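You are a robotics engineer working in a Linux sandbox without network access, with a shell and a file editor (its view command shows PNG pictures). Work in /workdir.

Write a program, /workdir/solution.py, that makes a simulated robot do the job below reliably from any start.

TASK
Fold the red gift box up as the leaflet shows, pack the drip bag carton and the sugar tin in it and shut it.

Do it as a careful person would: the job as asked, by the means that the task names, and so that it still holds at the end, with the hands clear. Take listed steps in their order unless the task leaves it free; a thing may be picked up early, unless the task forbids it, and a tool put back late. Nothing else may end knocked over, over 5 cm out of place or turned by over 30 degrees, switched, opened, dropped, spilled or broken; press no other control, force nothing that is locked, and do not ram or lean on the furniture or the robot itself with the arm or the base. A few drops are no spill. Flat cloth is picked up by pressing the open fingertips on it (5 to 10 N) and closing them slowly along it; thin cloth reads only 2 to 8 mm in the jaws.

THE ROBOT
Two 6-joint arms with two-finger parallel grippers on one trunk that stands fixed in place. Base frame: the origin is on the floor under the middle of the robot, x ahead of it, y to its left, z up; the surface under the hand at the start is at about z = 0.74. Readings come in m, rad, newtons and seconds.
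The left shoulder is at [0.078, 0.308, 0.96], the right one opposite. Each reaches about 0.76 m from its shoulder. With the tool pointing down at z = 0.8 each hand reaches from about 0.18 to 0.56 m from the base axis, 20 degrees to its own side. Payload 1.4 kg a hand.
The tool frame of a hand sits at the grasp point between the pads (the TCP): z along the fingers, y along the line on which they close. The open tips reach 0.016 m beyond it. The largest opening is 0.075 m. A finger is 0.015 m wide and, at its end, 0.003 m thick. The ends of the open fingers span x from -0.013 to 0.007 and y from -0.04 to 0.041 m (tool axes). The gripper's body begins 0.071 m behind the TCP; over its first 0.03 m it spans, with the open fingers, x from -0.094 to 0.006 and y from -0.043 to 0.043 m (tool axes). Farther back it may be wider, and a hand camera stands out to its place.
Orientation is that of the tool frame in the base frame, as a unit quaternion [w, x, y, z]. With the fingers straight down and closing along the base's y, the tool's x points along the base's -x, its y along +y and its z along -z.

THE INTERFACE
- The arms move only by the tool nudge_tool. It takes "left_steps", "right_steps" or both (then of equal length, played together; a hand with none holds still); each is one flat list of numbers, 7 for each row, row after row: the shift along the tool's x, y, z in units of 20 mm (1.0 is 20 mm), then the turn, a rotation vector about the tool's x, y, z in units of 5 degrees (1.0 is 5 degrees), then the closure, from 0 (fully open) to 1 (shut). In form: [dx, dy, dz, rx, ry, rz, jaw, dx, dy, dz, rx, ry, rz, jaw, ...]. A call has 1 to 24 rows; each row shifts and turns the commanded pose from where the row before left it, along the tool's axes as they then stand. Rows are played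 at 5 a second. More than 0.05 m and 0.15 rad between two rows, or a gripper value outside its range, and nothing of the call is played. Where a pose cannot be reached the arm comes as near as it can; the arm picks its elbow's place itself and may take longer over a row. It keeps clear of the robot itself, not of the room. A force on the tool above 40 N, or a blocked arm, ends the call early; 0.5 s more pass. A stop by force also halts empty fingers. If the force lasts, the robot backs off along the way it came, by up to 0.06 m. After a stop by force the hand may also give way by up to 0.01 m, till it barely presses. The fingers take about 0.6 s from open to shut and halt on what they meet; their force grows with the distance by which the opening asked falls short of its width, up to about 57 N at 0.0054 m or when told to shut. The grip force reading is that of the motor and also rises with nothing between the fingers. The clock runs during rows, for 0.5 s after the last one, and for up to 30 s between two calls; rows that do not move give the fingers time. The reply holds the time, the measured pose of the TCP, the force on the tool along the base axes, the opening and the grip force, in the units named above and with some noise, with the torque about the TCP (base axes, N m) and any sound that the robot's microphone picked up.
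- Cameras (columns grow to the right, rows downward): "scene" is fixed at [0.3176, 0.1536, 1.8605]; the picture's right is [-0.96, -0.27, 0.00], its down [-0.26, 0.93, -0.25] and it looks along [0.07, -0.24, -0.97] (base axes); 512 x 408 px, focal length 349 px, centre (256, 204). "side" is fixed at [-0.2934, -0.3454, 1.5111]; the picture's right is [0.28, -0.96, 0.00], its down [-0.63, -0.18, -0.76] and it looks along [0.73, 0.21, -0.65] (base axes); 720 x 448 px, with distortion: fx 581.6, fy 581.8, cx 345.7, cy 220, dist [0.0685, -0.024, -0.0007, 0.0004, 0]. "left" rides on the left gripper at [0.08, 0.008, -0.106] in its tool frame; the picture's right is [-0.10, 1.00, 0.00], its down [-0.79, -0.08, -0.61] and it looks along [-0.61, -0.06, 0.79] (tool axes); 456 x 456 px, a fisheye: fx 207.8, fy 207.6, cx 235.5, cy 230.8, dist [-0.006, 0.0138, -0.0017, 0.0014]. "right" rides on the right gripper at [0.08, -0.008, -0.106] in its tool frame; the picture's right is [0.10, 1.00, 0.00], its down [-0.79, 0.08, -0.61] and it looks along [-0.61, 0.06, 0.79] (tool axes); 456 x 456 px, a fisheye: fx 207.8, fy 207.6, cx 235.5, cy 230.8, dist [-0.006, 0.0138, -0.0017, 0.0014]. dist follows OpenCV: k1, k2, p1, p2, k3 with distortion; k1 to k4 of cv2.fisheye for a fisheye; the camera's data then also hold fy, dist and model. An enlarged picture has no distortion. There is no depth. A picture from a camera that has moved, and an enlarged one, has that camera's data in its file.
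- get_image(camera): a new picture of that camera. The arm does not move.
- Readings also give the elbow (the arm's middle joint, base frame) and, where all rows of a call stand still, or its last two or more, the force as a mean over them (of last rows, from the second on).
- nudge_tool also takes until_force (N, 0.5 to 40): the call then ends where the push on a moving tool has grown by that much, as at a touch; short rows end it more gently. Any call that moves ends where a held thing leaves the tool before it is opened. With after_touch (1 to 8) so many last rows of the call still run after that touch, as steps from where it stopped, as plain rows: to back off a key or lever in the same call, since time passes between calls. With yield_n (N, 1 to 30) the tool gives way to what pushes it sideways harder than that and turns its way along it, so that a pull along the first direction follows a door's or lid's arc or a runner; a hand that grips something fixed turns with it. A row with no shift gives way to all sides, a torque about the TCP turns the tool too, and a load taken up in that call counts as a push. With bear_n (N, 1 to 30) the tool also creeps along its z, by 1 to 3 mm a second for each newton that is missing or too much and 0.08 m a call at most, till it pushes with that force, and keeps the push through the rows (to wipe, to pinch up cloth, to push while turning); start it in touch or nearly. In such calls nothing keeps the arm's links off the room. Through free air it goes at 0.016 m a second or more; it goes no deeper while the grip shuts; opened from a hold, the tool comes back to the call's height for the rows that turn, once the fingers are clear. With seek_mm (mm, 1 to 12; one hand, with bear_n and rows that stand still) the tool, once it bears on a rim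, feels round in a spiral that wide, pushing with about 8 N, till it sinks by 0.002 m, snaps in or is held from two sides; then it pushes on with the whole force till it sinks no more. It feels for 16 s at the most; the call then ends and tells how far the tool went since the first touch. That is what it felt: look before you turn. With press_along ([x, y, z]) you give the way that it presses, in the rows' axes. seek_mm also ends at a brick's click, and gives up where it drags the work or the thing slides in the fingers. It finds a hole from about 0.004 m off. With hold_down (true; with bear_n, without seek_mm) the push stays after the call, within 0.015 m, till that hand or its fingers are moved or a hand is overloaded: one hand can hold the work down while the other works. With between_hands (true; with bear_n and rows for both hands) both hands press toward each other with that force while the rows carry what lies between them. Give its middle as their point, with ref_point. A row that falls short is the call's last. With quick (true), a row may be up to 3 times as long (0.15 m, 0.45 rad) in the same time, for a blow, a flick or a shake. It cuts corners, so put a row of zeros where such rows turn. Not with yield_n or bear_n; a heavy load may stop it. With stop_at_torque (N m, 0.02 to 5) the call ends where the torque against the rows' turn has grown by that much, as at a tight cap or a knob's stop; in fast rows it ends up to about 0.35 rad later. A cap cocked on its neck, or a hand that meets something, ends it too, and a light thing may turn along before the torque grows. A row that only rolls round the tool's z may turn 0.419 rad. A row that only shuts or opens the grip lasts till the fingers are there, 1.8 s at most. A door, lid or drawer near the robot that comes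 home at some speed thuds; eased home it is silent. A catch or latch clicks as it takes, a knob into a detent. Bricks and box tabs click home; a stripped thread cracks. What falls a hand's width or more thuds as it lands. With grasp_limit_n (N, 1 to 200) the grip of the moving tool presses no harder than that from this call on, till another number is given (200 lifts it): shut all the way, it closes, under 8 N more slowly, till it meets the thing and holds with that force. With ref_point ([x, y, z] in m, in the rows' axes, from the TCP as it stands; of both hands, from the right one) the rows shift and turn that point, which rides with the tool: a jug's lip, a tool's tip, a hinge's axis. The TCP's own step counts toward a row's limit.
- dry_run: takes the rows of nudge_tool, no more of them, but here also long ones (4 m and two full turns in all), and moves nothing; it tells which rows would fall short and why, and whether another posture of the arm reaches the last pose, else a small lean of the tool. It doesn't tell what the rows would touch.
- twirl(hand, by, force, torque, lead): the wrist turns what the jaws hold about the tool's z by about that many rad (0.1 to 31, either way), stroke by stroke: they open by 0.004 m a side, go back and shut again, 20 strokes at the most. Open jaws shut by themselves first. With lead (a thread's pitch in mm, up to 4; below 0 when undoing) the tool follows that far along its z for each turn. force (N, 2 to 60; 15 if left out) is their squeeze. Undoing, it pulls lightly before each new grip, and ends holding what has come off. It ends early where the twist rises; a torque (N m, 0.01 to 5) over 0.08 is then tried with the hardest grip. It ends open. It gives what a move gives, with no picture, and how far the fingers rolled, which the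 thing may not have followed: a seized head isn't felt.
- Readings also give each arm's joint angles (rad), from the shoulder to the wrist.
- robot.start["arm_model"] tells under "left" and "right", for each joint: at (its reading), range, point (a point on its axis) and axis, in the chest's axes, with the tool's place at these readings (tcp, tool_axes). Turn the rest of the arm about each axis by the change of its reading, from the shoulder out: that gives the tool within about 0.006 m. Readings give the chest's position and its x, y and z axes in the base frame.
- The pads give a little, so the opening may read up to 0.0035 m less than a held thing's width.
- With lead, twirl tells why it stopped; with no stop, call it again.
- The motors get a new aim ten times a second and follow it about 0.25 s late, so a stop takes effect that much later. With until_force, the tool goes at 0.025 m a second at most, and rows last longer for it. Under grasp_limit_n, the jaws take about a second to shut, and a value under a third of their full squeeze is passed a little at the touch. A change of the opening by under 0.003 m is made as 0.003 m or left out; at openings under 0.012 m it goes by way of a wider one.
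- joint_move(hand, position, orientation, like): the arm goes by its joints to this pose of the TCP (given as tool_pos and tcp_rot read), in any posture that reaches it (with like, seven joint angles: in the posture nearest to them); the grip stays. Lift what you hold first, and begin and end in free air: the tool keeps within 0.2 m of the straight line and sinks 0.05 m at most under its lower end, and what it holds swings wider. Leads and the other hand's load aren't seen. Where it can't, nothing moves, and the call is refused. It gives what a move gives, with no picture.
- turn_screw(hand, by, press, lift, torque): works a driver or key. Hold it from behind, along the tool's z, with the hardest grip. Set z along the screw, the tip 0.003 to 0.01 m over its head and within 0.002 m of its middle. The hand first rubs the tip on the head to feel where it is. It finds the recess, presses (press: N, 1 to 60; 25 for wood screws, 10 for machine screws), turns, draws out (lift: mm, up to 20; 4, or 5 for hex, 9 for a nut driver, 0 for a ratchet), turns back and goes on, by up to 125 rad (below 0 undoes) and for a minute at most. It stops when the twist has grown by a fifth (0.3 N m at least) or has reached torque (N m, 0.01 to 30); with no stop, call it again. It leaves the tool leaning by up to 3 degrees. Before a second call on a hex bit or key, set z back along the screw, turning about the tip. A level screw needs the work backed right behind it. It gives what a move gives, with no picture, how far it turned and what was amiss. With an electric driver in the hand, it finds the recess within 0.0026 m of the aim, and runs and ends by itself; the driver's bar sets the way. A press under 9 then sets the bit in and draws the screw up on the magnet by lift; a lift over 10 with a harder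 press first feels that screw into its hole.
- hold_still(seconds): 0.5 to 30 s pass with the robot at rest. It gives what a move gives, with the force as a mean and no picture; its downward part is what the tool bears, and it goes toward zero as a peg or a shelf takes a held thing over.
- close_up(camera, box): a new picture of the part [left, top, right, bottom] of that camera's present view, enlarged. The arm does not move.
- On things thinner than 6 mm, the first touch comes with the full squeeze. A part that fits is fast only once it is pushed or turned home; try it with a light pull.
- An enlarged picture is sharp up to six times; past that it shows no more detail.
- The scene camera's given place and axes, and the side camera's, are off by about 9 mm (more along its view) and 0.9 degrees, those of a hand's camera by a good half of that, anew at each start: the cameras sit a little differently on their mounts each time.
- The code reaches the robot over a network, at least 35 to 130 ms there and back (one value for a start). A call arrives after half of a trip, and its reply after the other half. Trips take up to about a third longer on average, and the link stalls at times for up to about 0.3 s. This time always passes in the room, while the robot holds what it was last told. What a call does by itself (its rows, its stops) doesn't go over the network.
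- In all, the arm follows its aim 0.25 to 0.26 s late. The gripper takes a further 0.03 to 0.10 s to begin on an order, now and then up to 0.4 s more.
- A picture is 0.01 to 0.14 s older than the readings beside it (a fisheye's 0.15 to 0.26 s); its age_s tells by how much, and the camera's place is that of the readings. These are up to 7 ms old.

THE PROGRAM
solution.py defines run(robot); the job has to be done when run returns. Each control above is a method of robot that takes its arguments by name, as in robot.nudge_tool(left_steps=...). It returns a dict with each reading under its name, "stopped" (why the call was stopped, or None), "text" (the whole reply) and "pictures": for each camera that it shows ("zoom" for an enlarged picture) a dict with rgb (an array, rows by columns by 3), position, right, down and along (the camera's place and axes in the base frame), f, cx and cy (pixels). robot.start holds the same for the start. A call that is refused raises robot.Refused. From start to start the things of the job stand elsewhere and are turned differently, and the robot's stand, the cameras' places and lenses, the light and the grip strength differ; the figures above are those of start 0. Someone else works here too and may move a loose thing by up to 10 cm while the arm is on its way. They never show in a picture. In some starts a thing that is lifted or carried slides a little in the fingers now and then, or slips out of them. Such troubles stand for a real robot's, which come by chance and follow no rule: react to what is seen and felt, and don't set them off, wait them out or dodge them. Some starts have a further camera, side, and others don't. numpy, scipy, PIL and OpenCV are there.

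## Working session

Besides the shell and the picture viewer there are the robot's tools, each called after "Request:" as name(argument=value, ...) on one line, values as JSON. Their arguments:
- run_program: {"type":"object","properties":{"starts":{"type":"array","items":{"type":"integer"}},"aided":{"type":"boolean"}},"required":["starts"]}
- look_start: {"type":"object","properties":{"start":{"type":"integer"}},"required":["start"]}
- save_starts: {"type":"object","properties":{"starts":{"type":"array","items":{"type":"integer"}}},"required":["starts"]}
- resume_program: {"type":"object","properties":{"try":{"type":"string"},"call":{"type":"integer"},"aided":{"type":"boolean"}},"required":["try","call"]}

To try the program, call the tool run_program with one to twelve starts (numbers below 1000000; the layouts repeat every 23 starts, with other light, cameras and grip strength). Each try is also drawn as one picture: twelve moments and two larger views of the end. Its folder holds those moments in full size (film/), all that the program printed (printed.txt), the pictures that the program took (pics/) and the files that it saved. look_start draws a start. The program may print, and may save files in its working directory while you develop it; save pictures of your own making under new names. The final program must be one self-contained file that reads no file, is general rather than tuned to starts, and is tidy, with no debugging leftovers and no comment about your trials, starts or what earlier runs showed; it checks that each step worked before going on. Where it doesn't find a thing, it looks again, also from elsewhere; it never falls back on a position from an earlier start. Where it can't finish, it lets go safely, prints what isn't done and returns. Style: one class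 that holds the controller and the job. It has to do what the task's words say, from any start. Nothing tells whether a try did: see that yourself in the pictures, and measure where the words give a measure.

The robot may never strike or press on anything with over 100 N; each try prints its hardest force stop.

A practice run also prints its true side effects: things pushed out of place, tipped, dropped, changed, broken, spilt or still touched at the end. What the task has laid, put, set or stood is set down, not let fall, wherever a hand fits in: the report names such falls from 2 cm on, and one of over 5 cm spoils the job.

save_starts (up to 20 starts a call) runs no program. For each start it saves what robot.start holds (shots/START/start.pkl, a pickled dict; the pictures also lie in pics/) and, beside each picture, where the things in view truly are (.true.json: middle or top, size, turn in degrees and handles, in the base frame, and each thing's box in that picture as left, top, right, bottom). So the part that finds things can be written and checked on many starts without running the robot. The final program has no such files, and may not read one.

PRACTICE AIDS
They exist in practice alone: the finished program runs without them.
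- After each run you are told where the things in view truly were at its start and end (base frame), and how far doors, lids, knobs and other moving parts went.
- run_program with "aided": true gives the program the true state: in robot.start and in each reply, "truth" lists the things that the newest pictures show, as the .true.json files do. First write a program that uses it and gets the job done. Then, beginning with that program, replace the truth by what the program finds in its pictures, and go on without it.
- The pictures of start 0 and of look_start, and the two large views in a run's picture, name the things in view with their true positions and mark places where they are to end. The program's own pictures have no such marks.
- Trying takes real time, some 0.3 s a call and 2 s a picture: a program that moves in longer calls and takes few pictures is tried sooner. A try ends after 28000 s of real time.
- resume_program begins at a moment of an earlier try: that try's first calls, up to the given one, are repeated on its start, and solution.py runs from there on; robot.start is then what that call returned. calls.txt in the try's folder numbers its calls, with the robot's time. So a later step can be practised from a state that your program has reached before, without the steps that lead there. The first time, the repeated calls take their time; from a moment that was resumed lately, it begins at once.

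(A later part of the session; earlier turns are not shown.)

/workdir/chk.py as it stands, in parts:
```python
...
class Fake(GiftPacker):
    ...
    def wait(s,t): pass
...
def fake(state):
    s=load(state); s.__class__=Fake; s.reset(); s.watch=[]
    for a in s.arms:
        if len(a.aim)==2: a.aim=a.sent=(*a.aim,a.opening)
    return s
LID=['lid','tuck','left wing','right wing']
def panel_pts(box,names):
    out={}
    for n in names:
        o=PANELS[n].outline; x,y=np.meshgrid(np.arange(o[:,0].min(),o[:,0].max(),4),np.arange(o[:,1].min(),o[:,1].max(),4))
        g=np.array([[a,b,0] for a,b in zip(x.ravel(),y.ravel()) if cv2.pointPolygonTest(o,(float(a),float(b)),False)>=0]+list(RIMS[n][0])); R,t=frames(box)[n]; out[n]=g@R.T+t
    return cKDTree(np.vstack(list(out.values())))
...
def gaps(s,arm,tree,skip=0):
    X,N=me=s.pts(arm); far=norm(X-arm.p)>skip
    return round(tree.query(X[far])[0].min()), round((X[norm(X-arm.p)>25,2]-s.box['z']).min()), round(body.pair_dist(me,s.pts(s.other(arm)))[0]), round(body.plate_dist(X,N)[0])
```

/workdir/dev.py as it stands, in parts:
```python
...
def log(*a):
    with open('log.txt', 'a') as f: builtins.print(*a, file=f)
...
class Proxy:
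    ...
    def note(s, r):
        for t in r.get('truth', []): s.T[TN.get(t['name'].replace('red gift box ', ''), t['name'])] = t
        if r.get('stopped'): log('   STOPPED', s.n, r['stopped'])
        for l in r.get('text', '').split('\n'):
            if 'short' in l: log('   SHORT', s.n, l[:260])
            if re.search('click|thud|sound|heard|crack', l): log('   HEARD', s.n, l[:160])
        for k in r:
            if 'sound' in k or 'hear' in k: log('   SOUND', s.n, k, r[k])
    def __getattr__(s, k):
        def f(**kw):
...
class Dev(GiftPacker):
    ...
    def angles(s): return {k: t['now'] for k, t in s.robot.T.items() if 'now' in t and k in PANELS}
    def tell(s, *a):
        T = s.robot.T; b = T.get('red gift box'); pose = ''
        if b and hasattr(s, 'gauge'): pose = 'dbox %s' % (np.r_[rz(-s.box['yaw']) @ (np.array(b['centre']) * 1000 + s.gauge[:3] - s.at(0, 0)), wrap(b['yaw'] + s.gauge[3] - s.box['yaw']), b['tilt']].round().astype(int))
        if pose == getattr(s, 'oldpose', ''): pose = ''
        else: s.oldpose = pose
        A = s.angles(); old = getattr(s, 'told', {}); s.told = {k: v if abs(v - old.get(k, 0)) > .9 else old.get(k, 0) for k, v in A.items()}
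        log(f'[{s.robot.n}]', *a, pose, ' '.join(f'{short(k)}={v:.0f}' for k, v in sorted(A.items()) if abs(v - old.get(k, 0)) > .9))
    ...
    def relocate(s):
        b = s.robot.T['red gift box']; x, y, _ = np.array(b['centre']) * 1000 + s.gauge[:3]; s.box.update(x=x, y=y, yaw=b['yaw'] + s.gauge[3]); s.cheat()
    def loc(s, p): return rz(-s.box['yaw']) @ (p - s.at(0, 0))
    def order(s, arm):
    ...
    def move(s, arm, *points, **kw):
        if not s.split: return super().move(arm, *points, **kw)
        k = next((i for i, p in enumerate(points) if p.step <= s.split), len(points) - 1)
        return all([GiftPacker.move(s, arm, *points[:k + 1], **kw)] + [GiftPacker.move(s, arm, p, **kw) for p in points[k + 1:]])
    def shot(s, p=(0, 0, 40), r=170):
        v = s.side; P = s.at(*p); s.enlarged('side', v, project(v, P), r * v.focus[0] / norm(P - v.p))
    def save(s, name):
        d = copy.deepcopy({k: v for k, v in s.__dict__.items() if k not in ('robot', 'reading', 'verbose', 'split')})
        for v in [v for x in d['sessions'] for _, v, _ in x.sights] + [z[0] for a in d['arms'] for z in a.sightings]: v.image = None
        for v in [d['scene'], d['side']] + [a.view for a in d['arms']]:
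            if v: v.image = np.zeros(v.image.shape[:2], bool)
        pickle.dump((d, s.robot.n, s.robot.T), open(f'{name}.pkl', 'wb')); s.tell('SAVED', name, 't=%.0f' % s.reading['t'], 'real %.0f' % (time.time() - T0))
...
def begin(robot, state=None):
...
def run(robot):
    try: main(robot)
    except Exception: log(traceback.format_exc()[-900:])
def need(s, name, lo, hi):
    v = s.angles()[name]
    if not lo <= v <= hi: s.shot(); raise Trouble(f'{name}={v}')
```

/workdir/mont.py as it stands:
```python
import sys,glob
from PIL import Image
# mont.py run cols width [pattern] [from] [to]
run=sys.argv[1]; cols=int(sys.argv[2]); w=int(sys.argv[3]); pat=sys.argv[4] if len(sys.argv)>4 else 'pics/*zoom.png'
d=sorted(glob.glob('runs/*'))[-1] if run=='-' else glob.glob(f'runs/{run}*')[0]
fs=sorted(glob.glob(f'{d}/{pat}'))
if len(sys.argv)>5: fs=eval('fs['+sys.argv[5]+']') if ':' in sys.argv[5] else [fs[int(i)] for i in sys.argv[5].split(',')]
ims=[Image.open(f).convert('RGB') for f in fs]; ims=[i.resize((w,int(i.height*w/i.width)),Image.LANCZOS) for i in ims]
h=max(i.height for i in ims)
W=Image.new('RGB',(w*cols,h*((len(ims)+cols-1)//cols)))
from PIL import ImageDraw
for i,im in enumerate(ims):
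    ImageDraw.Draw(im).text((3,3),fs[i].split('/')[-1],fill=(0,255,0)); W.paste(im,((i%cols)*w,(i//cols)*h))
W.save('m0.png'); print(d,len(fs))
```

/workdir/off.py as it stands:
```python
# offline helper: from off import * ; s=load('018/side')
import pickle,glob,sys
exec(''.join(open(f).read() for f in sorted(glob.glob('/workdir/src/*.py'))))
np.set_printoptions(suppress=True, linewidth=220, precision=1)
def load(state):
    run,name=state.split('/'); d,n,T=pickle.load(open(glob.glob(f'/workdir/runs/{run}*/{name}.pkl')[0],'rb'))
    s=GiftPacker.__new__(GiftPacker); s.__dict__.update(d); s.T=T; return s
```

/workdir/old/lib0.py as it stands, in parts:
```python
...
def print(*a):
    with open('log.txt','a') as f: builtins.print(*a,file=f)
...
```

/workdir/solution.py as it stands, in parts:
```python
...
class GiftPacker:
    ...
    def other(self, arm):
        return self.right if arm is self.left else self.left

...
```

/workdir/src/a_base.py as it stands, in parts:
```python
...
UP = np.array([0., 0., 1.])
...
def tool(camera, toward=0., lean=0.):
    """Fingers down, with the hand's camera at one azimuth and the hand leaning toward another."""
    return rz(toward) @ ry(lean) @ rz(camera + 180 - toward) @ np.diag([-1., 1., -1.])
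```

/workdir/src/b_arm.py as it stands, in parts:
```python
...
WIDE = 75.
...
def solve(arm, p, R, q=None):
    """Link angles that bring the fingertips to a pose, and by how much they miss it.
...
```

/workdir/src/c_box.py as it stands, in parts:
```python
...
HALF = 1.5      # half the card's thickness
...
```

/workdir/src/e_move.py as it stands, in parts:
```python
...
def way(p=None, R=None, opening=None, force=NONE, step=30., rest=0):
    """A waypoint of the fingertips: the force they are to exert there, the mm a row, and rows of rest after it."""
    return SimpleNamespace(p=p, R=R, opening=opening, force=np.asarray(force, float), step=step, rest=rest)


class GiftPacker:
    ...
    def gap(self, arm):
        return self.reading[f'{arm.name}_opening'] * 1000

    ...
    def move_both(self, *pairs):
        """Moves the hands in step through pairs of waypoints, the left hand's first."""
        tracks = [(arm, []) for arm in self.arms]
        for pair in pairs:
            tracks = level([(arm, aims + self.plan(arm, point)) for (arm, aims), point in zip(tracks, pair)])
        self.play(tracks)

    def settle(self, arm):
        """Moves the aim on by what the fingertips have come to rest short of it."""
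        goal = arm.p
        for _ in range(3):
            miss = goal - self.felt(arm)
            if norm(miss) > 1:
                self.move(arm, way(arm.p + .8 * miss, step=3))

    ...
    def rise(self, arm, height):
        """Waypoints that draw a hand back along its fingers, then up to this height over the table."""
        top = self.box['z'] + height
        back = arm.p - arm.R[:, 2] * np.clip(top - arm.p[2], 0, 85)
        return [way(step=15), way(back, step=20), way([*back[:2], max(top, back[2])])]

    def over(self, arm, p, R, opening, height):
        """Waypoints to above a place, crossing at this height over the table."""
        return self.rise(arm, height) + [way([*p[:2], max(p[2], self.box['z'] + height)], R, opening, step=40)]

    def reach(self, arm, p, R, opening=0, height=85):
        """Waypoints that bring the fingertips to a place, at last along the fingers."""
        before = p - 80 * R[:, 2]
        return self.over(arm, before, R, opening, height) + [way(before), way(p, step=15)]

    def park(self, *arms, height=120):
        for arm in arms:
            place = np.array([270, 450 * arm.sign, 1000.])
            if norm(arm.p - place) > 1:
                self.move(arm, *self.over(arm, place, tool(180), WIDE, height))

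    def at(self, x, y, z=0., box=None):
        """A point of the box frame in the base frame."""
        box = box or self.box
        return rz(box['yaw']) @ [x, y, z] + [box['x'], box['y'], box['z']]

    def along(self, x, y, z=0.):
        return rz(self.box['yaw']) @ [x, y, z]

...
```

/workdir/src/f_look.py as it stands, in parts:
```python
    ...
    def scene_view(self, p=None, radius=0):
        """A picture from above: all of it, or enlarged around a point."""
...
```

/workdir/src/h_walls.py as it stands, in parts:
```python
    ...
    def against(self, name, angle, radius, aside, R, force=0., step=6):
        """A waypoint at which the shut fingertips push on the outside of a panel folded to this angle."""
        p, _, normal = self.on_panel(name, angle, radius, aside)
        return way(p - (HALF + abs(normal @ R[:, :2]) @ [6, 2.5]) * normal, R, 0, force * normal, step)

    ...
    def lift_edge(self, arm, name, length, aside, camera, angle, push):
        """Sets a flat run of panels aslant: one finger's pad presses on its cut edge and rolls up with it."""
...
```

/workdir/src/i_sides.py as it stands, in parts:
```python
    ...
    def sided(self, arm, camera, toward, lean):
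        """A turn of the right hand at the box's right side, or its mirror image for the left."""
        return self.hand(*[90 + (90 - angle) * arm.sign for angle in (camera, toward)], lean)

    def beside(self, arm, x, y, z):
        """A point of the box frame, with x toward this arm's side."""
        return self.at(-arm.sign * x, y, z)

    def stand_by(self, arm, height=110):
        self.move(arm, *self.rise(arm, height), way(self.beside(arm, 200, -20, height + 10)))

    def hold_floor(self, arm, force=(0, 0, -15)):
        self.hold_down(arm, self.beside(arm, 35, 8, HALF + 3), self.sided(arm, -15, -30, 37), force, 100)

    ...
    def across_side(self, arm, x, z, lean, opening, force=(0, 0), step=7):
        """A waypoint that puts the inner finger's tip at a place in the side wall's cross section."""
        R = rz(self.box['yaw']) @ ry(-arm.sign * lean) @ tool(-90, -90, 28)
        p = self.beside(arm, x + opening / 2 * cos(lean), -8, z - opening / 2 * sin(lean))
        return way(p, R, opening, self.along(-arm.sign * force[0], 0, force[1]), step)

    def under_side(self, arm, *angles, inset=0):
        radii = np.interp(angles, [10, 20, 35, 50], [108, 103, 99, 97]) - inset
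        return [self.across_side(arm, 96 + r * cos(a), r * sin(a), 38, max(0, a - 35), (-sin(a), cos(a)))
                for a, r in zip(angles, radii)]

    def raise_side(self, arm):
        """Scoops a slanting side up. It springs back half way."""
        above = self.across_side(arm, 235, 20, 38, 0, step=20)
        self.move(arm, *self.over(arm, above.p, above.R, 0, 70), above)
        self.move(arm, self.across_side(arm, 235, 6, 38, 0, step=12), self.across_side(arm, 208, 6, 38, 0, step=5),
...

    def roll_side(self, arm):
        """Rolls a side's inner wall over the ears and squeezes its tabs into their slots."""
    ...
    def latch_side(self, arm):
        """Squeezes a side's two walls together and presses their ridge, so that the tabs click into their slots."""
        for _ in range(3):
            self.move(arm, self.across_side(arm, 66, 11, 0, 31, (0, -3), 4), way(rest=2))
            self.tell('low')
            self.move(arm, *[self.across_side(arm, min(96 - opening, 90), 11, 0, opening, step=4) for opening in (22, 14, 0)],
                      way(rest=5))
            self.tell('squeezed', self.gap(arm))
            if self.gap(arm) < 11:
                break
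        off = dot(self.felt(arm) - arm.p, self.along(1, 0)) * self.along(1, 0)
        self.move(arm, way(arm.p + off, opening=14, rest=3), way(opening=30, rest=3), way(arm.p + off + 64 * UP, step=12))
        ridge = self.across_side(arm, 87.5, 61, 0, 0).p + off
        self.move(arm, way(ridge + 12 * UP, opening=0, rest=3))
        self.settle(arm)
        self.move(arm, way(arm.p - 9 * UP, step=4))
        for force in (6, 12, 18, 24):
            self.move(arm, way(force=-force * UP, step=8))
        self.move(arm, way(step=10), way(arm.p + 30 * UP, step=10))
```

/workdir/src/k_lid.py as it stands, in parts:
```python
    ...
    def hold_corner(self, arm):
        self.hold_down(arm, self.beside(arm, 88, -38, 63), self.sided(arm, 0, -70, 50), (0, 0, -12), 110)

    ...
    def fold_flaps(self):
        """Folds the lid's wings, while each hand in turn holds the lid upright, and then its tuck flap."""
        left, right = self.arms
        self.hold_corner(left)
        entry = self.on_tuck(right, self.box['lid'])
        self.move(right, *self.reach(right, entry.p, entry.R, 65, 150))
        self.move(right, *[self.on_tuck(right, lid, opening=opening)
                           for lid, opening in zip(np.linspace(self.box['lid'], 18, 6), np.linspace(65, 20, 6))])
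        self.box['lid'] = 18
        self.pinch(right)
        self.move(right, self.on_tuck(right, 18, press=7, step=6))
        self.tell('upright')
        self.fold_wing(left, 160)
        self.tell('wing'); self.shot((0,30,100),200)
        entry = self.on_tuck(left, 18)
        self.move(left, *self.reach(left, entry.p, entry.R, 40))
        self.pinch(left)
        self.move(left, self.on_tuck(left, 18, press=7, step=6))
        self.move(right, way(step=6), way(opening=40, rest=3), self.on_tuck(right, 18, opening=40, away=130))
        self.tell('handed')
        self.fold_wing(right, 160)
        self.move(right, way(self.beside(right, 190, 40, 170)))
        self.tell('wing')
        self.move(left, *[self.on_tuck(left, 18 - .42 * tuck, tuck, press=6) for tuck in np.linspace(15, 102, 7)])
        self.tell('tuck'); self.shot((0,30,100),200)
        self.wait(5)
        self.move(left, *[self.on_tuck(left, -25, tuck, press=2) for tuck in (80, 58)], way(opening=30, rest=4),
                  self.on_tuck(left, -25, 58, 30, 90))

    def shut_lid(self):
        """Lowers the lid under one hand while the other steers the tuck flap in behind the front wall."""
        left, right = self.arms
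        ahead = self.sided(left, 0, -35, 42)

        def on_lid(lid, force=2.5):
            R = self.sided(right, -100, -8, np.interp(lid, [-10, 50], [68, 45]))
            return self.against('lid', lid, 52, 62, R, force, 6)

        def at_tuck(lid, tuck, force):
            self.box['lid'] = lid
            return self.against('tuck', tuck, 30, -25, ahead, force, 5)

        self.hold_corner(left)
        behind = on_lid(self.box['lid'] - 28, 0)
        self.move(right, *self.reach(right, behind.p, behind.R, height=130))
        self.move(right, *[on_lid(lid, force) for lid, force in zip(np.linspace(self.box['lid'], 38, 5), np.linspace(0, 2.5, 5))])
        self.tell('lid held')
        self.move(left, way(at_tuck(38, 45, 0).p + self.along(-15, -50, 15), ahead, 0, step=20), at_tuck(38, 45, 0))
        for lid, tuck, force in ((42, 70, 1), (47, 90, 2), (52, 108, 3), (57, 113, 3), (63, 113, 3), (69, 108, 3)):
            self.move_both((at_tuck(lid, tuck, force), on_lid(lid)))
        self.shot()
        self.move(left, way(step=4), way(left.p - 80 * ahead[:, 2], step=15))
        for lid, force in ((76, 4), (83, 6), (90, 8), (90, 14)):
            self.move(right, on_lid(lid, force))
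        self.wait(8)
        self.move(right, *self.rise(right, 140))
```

```bash
cd /workdir && cat > src/j_pack.py <<'E'

    # ------------------------------------------------------------ the carton and the tin

    def margin(self, arm, p, R):
        """How many degrees the joints keep from their limits at a pose; below zero if it is out of reach."""
        q, miss = solve(arm, p, R)
        q = q - arm.errors[:6]
        return np.degrees(np.minimum(q - arm.low, arm.high - q).min()) - 2 - miss

    def choose_grip(self, arm, places, leans):
        """For each place and turn of a thing, the turn of a hand that holds it across; and the joints' margin."""
        def best_turn(p, yaw, lean):
            turns = [tool(camera, camera, lean) for camera in (yaw, yaw + 180)]
            margins = [min(self.margin(arm, p + height * UP, R) for height in (0, 70)) for R in turns]
            return turns[np.argmax(margins)], max(margins)

        options = [list(zip(*[best_turn(*place, lean) for place in places])) for lean in leans]
        turns, margins = options[np.argmax([min(15, *margins) - abs(lean) / 5 for (_, margins), lean in zip(options, leans)])]
        return turns, min(margins)

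    def take(self, arm, thing, R):
        p = np.array([*thing.p[:2], self.box['z'] + 5])
        self.move(arm, *self.over(arm, p, R, WIDE, 70), way(p + 25 * UP))
        self.move(arm, way(p, step=6))
        self.settle(arm)
        self.move(arm, way(opening=62), way(opening=0, rest=8), grasp_limit_n=thing.squeeze)
        self.tell('taken', self.gap(arm), self.reading[arm.name + '_grip_force'])
        self.move(arm, way(arm.p + 16 * UP, step=6))

    def set_down(self, arm, p):
        self.move(arm, way(p + 12 * UP, step=12), way(p, force=-2 * UP, step=4), way(rest=2), way(opening=64, rest=4))
        self.move(arm, way(step=10), way(arm.p + 85 * UP, step=12), grasp_limit_n=200)

    def pack(self, arm, thing, level):
        goal = self.at(0, 2, HALF + 6.5 + level)
        (first, last), margin = self.choose_grip(arm, [(thing.p, thing.yaw), (goal, self.box['yaw'])], range(-10, 36, 5))
        self.take(arm, thing, first)
        self.move(arm, way(self.beside(arm, 180, 2, 22), last, step=20), way(self.beside(arm, 170, 2, 84), step=15),
                  way(self.at(0, 2, 84), step=15))
        self.set_down(arm, goal)
E
python - <<'E'
p='/workdir/src/i_sides.py'; t=open(p).read()
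t=t.replace('''        for force in (6, 12, 18, 24):
            self.move(arm, way(force=-force * UP, step=8))
''','''        self.move(arm, way(force=-17 * UP, step=6))
''')
open(p,'w').write(t)
p='/workdir/dev.py'; t=open(p).read()
t=t.replace('''    def loc(s, p)''','''    def thing(s, n, f):
        t = s.robot.T[n]; return SimpleNamespace(p=np.array(t['centre']) * 1000 + s.gauge[:3], yaw=t['yaw'] + s.gauge[3], squeeze=f)
    def loc(s, p)''').replace("        for k in r:\n            if 'sound' in k or 'hear' in k: log('   SOUND', s.n, k, r[k])\n","")
open(p,'w').write(t)
E
./mk - <<'E'
def main(robot):
    s=begin(robot,'048/raised'); L,F=s.left,s.right; s.relocate()
    R=s.sided(F,-20,-50,30)
    s.move(F,*s.rise(F,130),*s.reach(F,s.at(50,35,45),R,0,130))
    for y in (43,45,47,49,51,53):
        s.move(F,way(s.at(50,y,45),step=4))
        if s.angles()['back']<89.5: break
    s.move(F,way(s.at(50,35,45),step=8))
    w=s.under_side(F,20)[0]; s.move(F,*s.rise(F,130),*s.reach(F,w.p,w.R,0,130))
    s.roll_side(F); s.latch_side(F); s.tell('right'); s.relocate()
    s.verbose=True
    s.stand_by(L); s.hold_floor(F); s.relocate()
    s.lift_edge(L,'left outer',123,-40,-90,28,7); s.raise_side(L); need(s,'left outer',30,60); s.relocate()
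    s.roll_side(L); s.latch_side(L); s.verbose=False
    s.park(L,F); s.relocate(); s.scene_view(s.at(0,50),250); s.save('sides')
    need(s,'left inner',80,100); s.verbose=True
    s.pack(L,s.thing('drip bag carton',7),0); s.park(L); s.relocate()
    s.pack(F,s.thing('sugar tin',12),18); s.park(F); s.relocate(); s.scene_view(s.at(0,50),250); s.save('packed')
E
```

```text
(no output)
```

Request:
resume_program(try="048_start1", call=229, aided=true)

```text
start 1: the program ran to its end; ended at 864 s after 54 calls; force stops 1, the hardest at 40 N; side effects: gift box left side is still touched; gift box left inner is still touched; picture: runs/054_start1/film.png
truly, at the start (base frame, m): red gift box middle [0.446, -0.007, 0.747], turned -59.0 degrees; drip bag carton middle [0.507, 0.315, 0.754], turned -146.0 degrees; red gift box inside top [0.45, -0.005, 0.748], turned -59.0 degrees; sugar tin middle [0.461, -0.354, 0.754], turned -160.0 degrees; red gift box left inner wall middle [0.348, 0.154, 0.747], turned to 0.0 degrees (shut 90.0, open 0.0); red gift box left wall top middle [0.365, 0.127, 0.747], turned to 0.0 degrees (shut 90.0, open 0.0)
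truly, at the end (base frame, m): red gift box middle [0.407, 0.007, 0.747], turned -88.0 degrees; drip bag carton middle [0.494, 0.264, 0.754], turned -137.0 degrees; red gift box inside top [0.411, 0.007, 0.748], turned -88.0 degrees; sugar tin middle [0.461, -0.354, 0.754], turned -160.0 degrees; red gift box left front ear middle [0.373, 0.096, 0.776], turned to 89.5 degrees (shut 90.0, open 0.0); red gift box left outer wall middle [0.405, 0.101, 0.776], turned to 89.9 degrees (shut 90.0, open 0.0); red gift box left inner wall middle [0.405, 0.094, 0.779], turned to 107.3 degrees (shut 90.0, open 0.0); red gift box left wall top middle [0.405, 0.097, 0.807], turned to 72.9 degrees (shut 90.0, open 0.0); red gift box right inner wall middle [0.41, -0.079, 0.776], turned to 86.5 degrees (shut 90.0, open 0.0); red gift box left back ear middle [0.436, 0.098, 0.776], turned to 89.5 degrees (shut 90.0, open 0.0); red gift box right outer wall middle [0.41, -0.086, 0.776], turned to 89.5 degrees (shut 90.0, open 0.0); red gift box right back ear middle [0.441, -0.082, 0.776], turned to 89.4 degrees (shut 90.0, open 0.0); red gift box right front ear middle [0.378, -0.084, 0.776], turned to 89.4 degrees (shut 90.0, open 0.0); red gift box right wall top middle [0.41, -0.083, 0.806], turned to 92.8 degrees (shut 90.0, open 0.0); red gift box back wall middle [0.462, 0.009, 0.776], turned to 87.6 degrees (shut 90.0, open 0.0); red gift box front wall middle [0.352, 0.006, 0.776], turned to 87.7 degrees (shut 90.0, open 0.0)
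truly, parts that move: red gift box left inner wall turns from 90 (shut) to 0 (open) degrees: 0 at the start, 0 to 107.3 on the way, 107.3 at the end; red gift box left wall top turns from 90 (shut) to 0 (open) degrees: 0 at the start, 0 to 98.5 on the way, 72.9 at the end; red gift box right inner wall turns from 90 (shut) to 0 (open) degrees: 5 at the start, 4.8 to 108.5 on the way, 86.5 at the end; red gift box left front ear turns from 90 (shut) to 0 (open) degrees: 93.7 at the start, 89.4 to 93.7 on the way, 89.5 at the end; red gift box right wall top turns from 90 (shut) to 0 (open) degrees: 16.2 at the start, 15.7 to 97.8 on the way, 92.8 at the end; red gift box left back ear turns from 90 (shut) to 0 (open) degrees: 90.3 at the start, 89.4 to 90.3 on the way, 89.5 at the end; red gift box front wall turns from 90 (shut) to 0 (open) degrees: 85.8 at the start, 85.7 to 88.4 on the way, 87.7 at the end; red gift box back wall turns from 90 (shut) to 0 (open) degrees: 92.5 at the start, 87.1 to 92.5 on the way, 87.6 at the end
```

```bash
cd /workdir && ./L; python mont.py - 2 600
```

```text
 STOPPED 241 stopped in row 18 (right hand): the held thing left the tool; the commanded pose is now the measured one
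[245] top dbox [-2 2 0 1 0] back=88 RBE=90 RFE=89 RI=42 RO=87 RT=88
[247] low RI=61 RO=89 RT=98
[248] squeezed 8.4 back=87 RI=108 RO=90 RT=72
 HEARD 255 heard: click, click
[256] right back=88 RI=86 RT=93
[257] l [-200 -20 120] e[-1 -1 -2] F[0 -1 1] o0 dbox [-1 -3 0 1 0] front=88
[259] r [35 8 4] e[-2 -2 -2] F[0 0 -14] o0 
[261] l [-208 -40 14] e[0 -1 0] F[0 0 0] o34 dbox [0 1 0 0 0] 
[262] l [-200 -40 2] e[2 -2 0] F[7 0 -2] o34 dbox [0 1 0 -1 0] 
[263] l [-200 -40 2] e[2 -1 0] F[7 0 -1] o35 
[264] l [-199 -40 9] e[2 -2 2] F[7 0 0] o35 LI=2 LO=3 LT=2
[265] l [-198 -40 17] e[3 -1 2] F[7 0 -2] o35 LI=6 LT=7
[266] l [-197 -40 24] e[5 -1 4] F[6 0 -3] o34 LI=11 LT=11
[267] l [-195 -40 31] e[6 -2 1] F[6 0 -2] o34 LI=14 LT=14
[268] l [-192 -40 38] e[7 -2 -1] F[5 0 -1] o34 LI=15 LT=19
[269] l [-189 -40 46] e[12 -2 -2] F[4 1 -2] o34 LO=-0 LT=35
[271] l [-219 -40 46] e[-5 1 0] F[0 0 1] o34 LI=0 LT=17
[273] l [-235 -8 20] e[0 -2 -1] F[0 -1 0] o0 
[275] l [-169 -8 66] e[3 0 2] F[0 0 0] o10 LI=2 LO=40 LT=21
[276] l [-116 -8 66] e[4 3 4] F[0 0 1] o57 dbox [0 0 0 0 0] LO=86 LT=25
[277] l [-86 -8 39] e[4 2 4] F[0 0 -5] o29 LFE=91 LI=30 LO=88 LT=98
[278] top 
[279] l [-87 -8 26] e[4 0 -1] F[0 0 -2] o22 LBE=89 LFE=89 LI=63
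[280] l [-82 -8 11] e[3 -3 -1] F[0 1 0] o31 LI=60
[280] low 
 STOPPED 281 stopped in row 4 (right hand): the force on the tool passed its limit at 40 N (the readings are from after the stop); the commanded pose is now the measured one
 in (22, 14, 0)],
 ~~~~~~~~~^^^^^^^^^^^^^^^^^^^^^^^^^^^^^^^^^^^^^^^^^^^^^^^^^^^^^^^^^^^^^^^^^^^^^^^^^^^^^^^^^^^^^^^^^^^^^^^^^^^^^^^^^
 way(rest=5))
 ^^^^^^^^^^^^
 File "solution.py", line 1207, in move
 if not s.split: return super().move(arm, *points, **kw)
 ~~~~~~~~~~~~^^^^^^^^^^^^^^^^^^^^
 File "solution.py", line 586, in move
 self.play([(arm, [aim for point in points for aim in self.plan(arm, point)])], **options)
 ~~~~~~~~~^^^^^^^^^^^^^^^^^^^^^^^^^^^^^^^^^^^^^^^^^^^^^^^^^^^^^^^^^^^^^^^^^^^^^^^^^^^^^^^^
 File "solution.py", line 1201, in play
 ok = super().play(plans, **kw)
 File "solution.py", line 578, in play
 raise Setback(why)
<run_path>.Setback: stopped in row 4 (right hand): the force on the tool passed its limit at 40 N (the readings are from after the stop); the commanded pose is now the measured one

Traceback (most recent call last):
  File "/workdir/mont.py", line 9, in <module>
    h=max(i.height for i in ims)
ValueError: max() iterable argument is empty
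```

```bash
cd /workdir
python - <<'E'
p='/workdir/src/i_sides.py'; t=open(p).read()
t=t.replace('''        for _ in range(3):
            self.move(arm, self.across_side(arm, 66''','''        self.move(self.other(arm), way(force=-4 * UP, step=10))
        for _ in range(3):
            self.move(arm, self.across_side(arm, 66''')
open(p,'w').write(t)
p='/workdir/dev.py'; t=open(p).read()
t=t.replace("log(traceback.format_exc()[-900:])","log('\\n'.join(l[:150] for l in traceback.format_exc().split('\\n') if not l.startswith('    '))[-700:])")
open(p,'w').write(t)
E
sed -n '/^def main/,$p' solution.py > main.tmp; ./mk - < main.tmp
```

```text
(no output)
```

Request:
resume_program(try="048_start1", call=229, aided=true)

```text
start 1: the program ran to its end; ended at 965 s after 92 calls; force stops 0; side effects: gift box on the floor; gift tin on the floor; gift tin was dropped, not set down; picture: runs/055_start1/film.png
truly, at the start (base frame, m): red gift box middle [0.446, -0.007, 0.747], turned -59.0 degrees; drip bag carton middle [0.507, 0.315, 0.754], turned -146.0 degrees; red gift box inside top [0.45, -0.005, 0.748], turned -59.0 degrees; sugar tin middle [0.461, -0.354, 0.754], turned -160.0 degrees; red gift box left inner wall middle [0.348, 0.154, 0.747], turned to 0.0 degrees (shut 90.0, open 0.0); red gift box left wall top middle [0.365, 0.127, 0.747], turned to 0.0 degrees (shut 90.0, open 0.0)
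truly, at the end (base frame, m): red gift box middle [0.297, 0.011, 0.035], turned 153.0 degrees; drip bag carton middle [0.404, 0.007, 0.754], turned 92.0 degrees; red gift box inside top [0.295, 0.007, 0.037], turned 153.0 degrees; sugar tin middle [-0.32, -0.993, 0.014], turned -18.0 degrees
truly, parts that move: red gift box left inner wall turns from 90 (shut) to 0 (open) degrees: 0 at the start, 0 to 107 on the way, 86.3 at the end; red gift box left wall top turns from 90 (shut) to 0 (open) degrees: 0 at the start, 0 to 98.7 on the way, 93 at the end; red gift box right inner wall turns from 90 (shut) to 0 (open) degrees: 5 at the start, 4.8 to 107.8 on the way, 90.3 at the end; red gift box left front ear turns from 90 (shut) to 0 (open) degrees: 93.7 at the start, 89.4 to 93.7 on the way, 89.5 at the end; red gift box right wall top turns from 90 (shut) to 0 (open) degrees: 16.2 at the start, 15.7 to 97.7 on the way, 89 at the end; red gift box left back ear turns from 90 (shut) to 0 (open) degrees: 90.3 at the start, 89.4 to 90.3 on the way, 89.5 at the end; red gift box front wall turns from 90 (shut) to 0 (open) degrees: 85.8 at the start, 85.5 to 89.5 on the way, 89.5 at the end; red gift box back wall turns from 90 (shut) to 0 (open) degrees: 92.5 at the start, 87.2 to 92.5 on the way, 90.5 at the end
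```

```bash
cd /workdir && ./L | tail -42; python mont.py - 2 600
```

```text
[280] r [37 13 4] e[0 0 0] F[0 0 -3] o0 
[281] l [-82 -8 11] e[2 -2 -1] F[0 0 0] o29 LI=60 LO=90 LT=99
[281] low 
[282] l [-90 -8 11] e[2 0 1] F[0 0 0] o8 dbox [2 1 0 0 0] LI=107 LT=73
[282] squeezed 8.4 
[283] l [-88 -8 75] e[1 2 2] F[0 0 -1] o30 dbox [1 1 0 0 0] LI=100 LT=80
[284] l [-86 -8 73] e[1 1 1] F[0 0 0] o0 
[285] l [-87 -9 72] e[-2 -1 -3] F[0 -1 2] o0 
[286] l [-84 -7 75] e[-1 0 -1] F[0 0 1] o0 
[287] l [-85 -8 74] e[0 0 -1] F[0 0 1] o0 
 HEARD 288 heard: click, click
[288] l [-85 -8 65] e[-1 -1 -1] F[0 0 1] o0 front=89
[289] l [-85 -8 65] e[3 -1 -2] F[-1 0 -16] o0 back=89 LI=86 LT=94
[290] l [-85 -8 95] e[1 0 2] F[0 0 -1] o0 LT=93
[294] SAVED sides t=891 real 244 dbox [0 0 0 0 0] 
[295] l [-254 98 30] e[4 -2 -1] F[0 0 1] o74 
[296] l [-254 98 5] e[4 -2 -2] F[0 0 1] o74 
[297] l [-257 100 6] e[1 0 0] F[0 0 0] o74 
[298] l [-255 99 5] e[2 1 -1] F[0 0 0] o74 
[299] l [-256 98 6] e[1 0 0] F[0 0 0] o74 
[300] l [-256 98 6] e[2 0 1] F[0 0 0] o54 
[300] taken 54.199999999999996 7.8 
[301] l [-256 98 22] e[2 0 0] F[0 0 0] o54 
[303] l [0 2 84] e[-2 0 0] F[0 0 0] o54 dbox [174 -95 0 4 0] back=91
[304] l [0 2 8] e[1 -4 -3] F[0 0 1] o64 dbox [189 -112 25 6 28] LW=-0 lid=-40
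[305] l [0 2 93] e[1 0 3] F[0 1 -1] o64 dbox [187 -116 0 3 0] 
[307] l [-449 -114 252] e[-3 0 0] F[0 0 0] o73 
[308] r [184 149 30] e[-1 1 -2] F[0 0 1] o75 dbox [0 0 0 0 0] 
[309] r [184 149 5] e[-2 -1 -3] F[0 0 1] o75 
[310] r [185 150 7] e[0 -1 0] F[0 0 0] o75 
[311] r [185 150 6] e[-1 1 -1] F[0 0 0] o75 
[312] r [185 149 6] e[-1 -1 -2] F[0 0 1] o75 
[313] r [185 149 6] e[-1 -2 -2] F[0 0 1] o55 
[313] taken 54.6 15.3 
[314] r [185 149 22] e[-2 0 -2] F[0 0 1] o55 
 HEARD 315 heard: thud, thud
[316] r [0 2 84] e[-5 -2 2] F[1 1 -3] o55 dbox [-194 18 -712 -122 18] 
 HEARD 317 heard: thud, thud
[317] r [0 2 26] e[-1 -5 -3] F[0 0 2] o64 
[318] r [0 2 111] e[-1 1 4] F[0 1 -2] o64 
[320] r [261 -45 252] e[1 0 -1] F[0 0 1] o73 
[321] SAVED packed t=965 real 320 dbox [0 0 -712 0 18] 
runs/055_start1 2
```

View /workdir/m0.png

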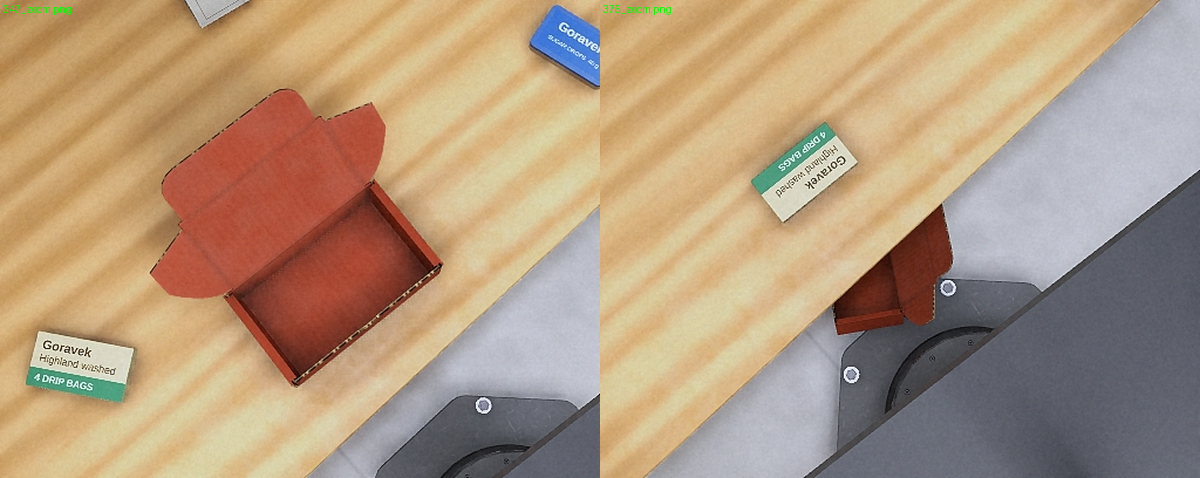

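```bash
cd /workdir
python - <<'E'
p='/workdir/src/j_pack.py'; t=open(p).read()
t=t.replace('''way(self.beside(arm, 180, 2, 22), last, step=20), way(self.beside(arm, 170, 2, 84), step=15),
                  way(self.at(0, 2, 84), step=15))''','''way(self.beside(arm, 260, -5, 22), last, step=20), way(self.beside(arm, 170, -5, 84), step=15),
                  way(self.at(0, 0, 84), step=15))''')
open(p,'w').write(t)
E
python - <<'E'
t=open('/workdir/main.tmp').read()
t=t.replace("    s.verbose=True\n","").replace("; s.verbose=True","")
t+='''    s.verbose=True
    s.fold_flaps(); s.relocate(); s.shot((0,30,100),200); s.save('flaps')
    s.shut_lid(); s.park(L,F); s.shot(); s.tell('end')
'''
open('/workdir/main.tmp','w').write(t)
E
./mk - < main.tmp
```

```text
(no output)
```

Request:
resume_program(try="048_start1", call=229, aided=true)

```text
start 1: the program ran to its end; ended at 1157 s after 155 calls; force stops 0; side effects: none; picture: runs/056_start1/film.png
truly, at the start (base frame, m): red gift box middle [0.446, -0.007, 0.747], turned -59.0 degrees; drip bag carton middle [0.507, 0.315, 0.754], turned -146.0 degrees; red gift box inside top [0.45, -0.005, 0.748], turned -59.0 degrees; sugar tin middle [0.461, -0.354, 0.754], turned -160.0 degrees; red gift box left inner wall middle [0.348, 0.154, 0.747], turned to 0.0 degrees (shut 90.0, open 0.0); red gift box left wall top middle [0.365, 0.127, 0.747], turned to 0.0 degrees (shut 90.0, open 0.0)
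truly, at the end (base frame, m): red gift box middle [0.475, 0.025, 0.747], turned -118.0 degrees; drip bag carton middle [0.469, 0.025, 0.757], turned 63.0 degrees; red gift box inside top [0.479, 0.023, 0.748], turned -118.0 degrees; sugar tin middle [0.472, 0.022, 0.775], turned -117.0 degrees
truly, parts that move: red gift box left inner wall turns from 90 (shut) to 0 (open) degrees: 0 at the start, 0 to 106.8 on the way, 86.5 at the end; red gift box left wall top turns from 90 (shut) to 0 (open) degrees: 0 at the start, 0 to 98.5 on the way, 92.8 at the end; red gift box right inner wall turns from 90 (shut) to 0 (open) degrees: 5 at the start, 4.8 to 105.2 on the way, 90.7 at the end; red gift box left front ear turns from 90 (shut) to 0 (open) degrees: 93.7 at the start, 89.4 to 93.7 on the way, 89.5 at the end; red gift box right wall top turns from 90 (shut) to 0 (open) degrees: 16.2 at the start, 15.7 to 97.9 on the way, 88.6 at the end; red gift box left back ear turns from 90 (shut) to 0 (open) degrees: 90.3 at the start, 89.4 to 90.3 on the way, 90 at the end; red gift box front wall turns from 90 (shut) to 0 (open) degrees: 85.8 at the start, 85.2 to 89.5 on the way, 89.5 at the end; red gift box back wall turns from 90 (shut) to 0 (open) degrees: 92.5 at the start, 87.9 to 92.5 on the way, 91.2 at the end
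```

```bash
cd /workdir && ./L | sed -n '/SAVED sides/,$p'; python mont.py - 4 450
```

```text
[294] SAVED sides t=892 real 229 dbox [0 0 0 0 0] back=89 front=89 LI=86 LT=93
[300] taken 54.199999999999996 7.5 
[314] taken 54.6 15.0 
[322] SAVED packed t=966 real 282 
[325] l [-88 -38 63] e[-4 -2 -3] F[0 0 -12] o0 
[327] r [45 131 158] e[-3 -2 -6] F[1 0 1] o67 
[328] r [45 18 178] e[0 3 0] F[1 -1 1] o20 back=91 lid=11 tuck=1
[329] r [45 18 178] e[-1 1 -1] F[1 -1 1] o2 lid=14 tuck=3
[330] r [45 18 178] e[1 2 -1] F[1 1 -6] o2 
[330] upright 
[331] l [-200 -20 120] e[0 -1 1] F[0 2 -3] o0 
[334] l [-115 66 128] e[5 -2 -1] F[-2 -1 1] o0 
[336] l [-60 8 109] e[9 4 10] F[-1 -2 2] o0 dbox [0 1 0 0 0] LW=146 lid=16
[337] l [-49 21 113] e[3 5 5] F[-1 -1 2] o0 dbox [0 2 0 -1 0] LW=162
[337] overfolded -10 2 
[339] l [-99 4 108] e[0 3 -2] F[0 0 0] o0 back=90 LW=95
[340] l [-200 -20 160] e[-2 -1 2] F[2 1 -1] o0 
[340] wing 
[343] l [-45 18 178] e[4 -2 -2] F[-2 -1 1] o40 
[344] l [-45 18 178] e[3 1 -2] F[-2 -1 2] o2 dbox [0 3 0 0 0] lid=17 tuck=1
[345] l [-45 18 178] e[2 1 -2] F[-2 1 -5] o2 
[346] r [161 -1 235] e[1 0 -1] F[0 0 0] o40 dbox [0 4 0 0 0] 
[346] handed 
[347] r [200 -20 120] e[0 0 -5] F[1 -1 1] o40 
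[349] r [115 66 128] e[-3 0 -2] F[1 0 1] o0 
[351] r [60 8 109] e[-5 3 10] F[-1 1 0] o0 dbox [0 5 0 1 0] RW=142
[352] r [49 21 113] e[-1 4 6] F[0 0 1] o0 dbox [0 6 0 1 0] RW=158
[352] overfolded -8 2 
[354] r [99 4 108] e[0 2 -1] F[0 0 0] o0 dbox [0 7 0 1 0] RW=93
[355] r [200 -20 160] e[2 4 2] F[0 0 -1] o0 
[356] r [190 40 170] e[-3 1 0] F[1 -1 1] o0 
[356] wing 
[357] l [-45 80 158] e[10 -29 -42] F[1 3 -3] o2 dbox [13 104 0 -5 0] lid=62 tuck=4
[357] tuck 
[360] l [-125 67 205] e[1 0 1] F[-1 -1 0] o30 dbox [-2 99 0 0 0] lid=33 tuck=-1
[361] SAVED flaps t=1099 real 508 dbox [0 0 0 0 0] 
[363] l [-88 -38 63] e[0 -1 -2] F[0 1 -14] o0 
[364] r [62 56 112] e[-2 -2 -3] F[0 1 1] o0 
[365] r [62 27 104] e[1 -8 -5] F[-1 0 -1] o0 lid=45
[365] lid held 
[366] l [-25 -41 150] e[1 -3 -3] F[0 0 0] o0 dbox [-6 -12 0 -2 0] lid=34 tuck=-2
[367] l [-25 -47 129] e[-3 -2 -8] F[-1 -1 2] o0 r [62 23 102] e[1 -11 -4] F[0 0 -1] o0 dbox [-6 -14 0 -5 0] lid=36
[368] l [-25 -48 111] e[-4 0 -6] F[0 0 1] o0 r [62 19 99] e[1 -7 -5] F[0 -1 -1] o0 lid=38
[369] l [-25 -45 96] e[-2 13 11] F[1 1 -2] o0 r [62 16 96] e[0 0 -1] F[0 -2 -2] o0 dbox [-6 -13 0 -6 0] lid=35 tuck=-3
[370] l [-25 -45 86] e[-1 22 23] F[2 3 -4] o0 r [62 13 92] e[1 7 3] F[0 -3 -2] o0 dbox [-7 -12 0 -6 1] 
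[371] l [-25 -47 76] e[2 32 36] F[3 3 -6] o0 r [62 9 87] e[2 15 7] F[0 -3 -3] o0 dbox [-6 -12 3 -6 3] lid=36
[372] l [-25 -51 66] e[0 28 20] F[0 -1 0] o0 r [62 6 82] e[3 14 7] F[-1 -3 -3] o0 dbox [-4 -2 0 -15 0] lid=38
[374] l [-69 -81 125] e[-1 0 -1] F[0 0 0] o0 dbox [-5 -9 0 -20 0] tuck=-1
[375] r [62 4 75] e[7 -6 -16] F[0 -1 -1] o0 dbox [-11 -26 0 -28 0] back=91 lid=34
[376] r [62 2 68] e[3 -2 -10] F[0 -1 -4] o0 dbox [-11 -27 0 -28 0] 
[377] r [62 1 62] e[3 -1 -4] F[0 1 -7] o0 
[378] r [62 1 62] e[23 -18 -63] F[1 0 -2] o0 dbox [-14 -30 0 -30 0] 
[380] r [117 -6 140] e[4 5 3] F[-1 1 -1] o0 dbox [-14 -31 0 -30 0] 
[382] l [-448 -215 252] e[1 0 -2] F[0 0 1] o75 
[383] r [451 -248 252] e[-1 -3 0] F[0 0 0] o75 
[384] end 
runs/056_start1 7
```

View /workdir/m0.png

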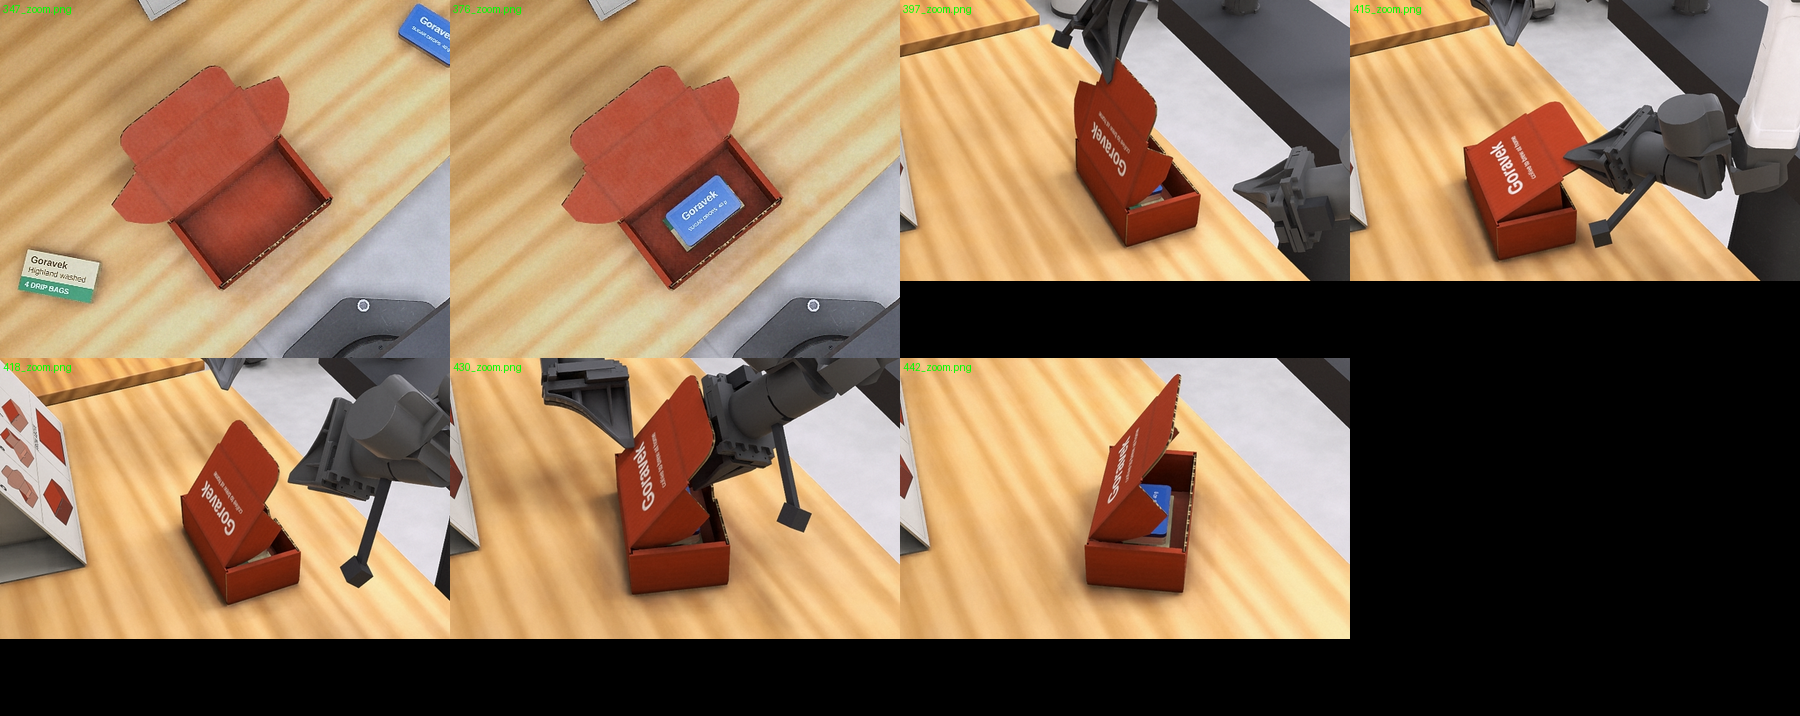

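```bash
cd /workdir
python - <<'E'
p='/workdir/src/k_lid.py'; t=open(p).read()
t=t.replace('''self.beside(arm, 88, -38, 63), self.sided(arm, 0, -70, 50), (0, 0, -12), 110)''','''self.beside(arm, 89, -45, 63), self.sided(arm, -140, -30, 38), (0, 0, -12), 110)''')
t=t.replace('''        self.move(right, way(self.beside(right, 190, 40, 170)))
''','''        self.hold_corner(right)
''').replace("self.tell('wing'); self.shot((0,30,100),200)","self.tell('wing')")
i=t.index("    def shut_lid")
t=t[:i]+'''    def shut_lid(self):
        """Lowers the lid under one hand while the other steers the tuck flap in behind the front wall."""
        left, right = self.arms
        ahead = self.sided(right, 0, -35, 42)

        def on_lid(lid, force=1.5):
            R = self.sided(left, -100, -8, np.interp(lid, [-10, 50], [68, 45]))
            return self.against('lid', lid, 52, -62, R, force, 6)

        def at_tuck(lid, tuck, force):
            self.box['lid'] = lid
            return self.against('tuck', tuck, 30, 25, ahead, force, 5)

        behind = on_lid(self.box['lid'] - 28, 0)
        self.move(left, *self.reach(left, behind.p, behind.R, height=130))
        self.move(left, *[on_lid(lid, force) for lid, force in zip(np.linspace(self.box['lid'], 44, 5), np.linspace(0, 1.5, 5))])
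        self.wait(4)
        self.tell('lid held')
        self.move(right, *self.rise(right, 130), way(at_tuck(44, 40, 0).p + self.along(25, -45, 15), ahead, 0, step=20),
                  at_tuck(44, 40, 0))
        self.shot()
        for lid, tuck, force in ((45, 70, 1), (47, 90, 2), (52, 108, 3), (57, 113, 3), (63, 113, 3), (69, 108, 3)):
            self.move_both((on_lid(lid), at_tuck(lid, tuck, force)))
        self.shot()
        self.move(right, way(step=4), way(right.p - 80 * ahead[:, 2], step=15))
        for lid, force in ((76, 4), (83, 6), (90, 8), (90, 14)):
            self.move(left, on_lid(lid, force))
        self.wait(8)
        self.move(left, *self.rise(left, 140))
'''
open(p,'w').write(t)
E
cat > t.py <<'E'
from chk import *
s=fake('056/packed'); s.watch=[]
s.fold_flaps(); s.tell('flaps'); s.box.update(lid=-5,tuck=58); s.box['left wing']=s.box['right wing']=92
s.shut_lid(); s.tell('shut')
s.hold_corner(s.right); s.park(s.left)
for lid in (-25,0,20,44,50):
    s.box['lid']=lid; print(lid,gaps(s,s.right,panel_pts(s.box,LID)))
E
python t.py
./mk - <<'E'
def main(robot):
    s=begin(robot,'056/packed'); L,F=s.left,s.right; s.relocate()
    s.verbose=True
    s.fold_flaps(); s.relocate(); s.shot((0,30,100),200); s.save('flaps'); need(s,'tuck',45,80)
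    s.shut_lid(); s.park(L,F); s.shot(); s.tell('end')
E
```

```text
-25 (76, 69, 80, 74)
0 (57, 69, 80, 74)
20 (40, 69, 80, 74)
44 (18, 69, 80, 74)
50 (12, 69, 80, 74)
```

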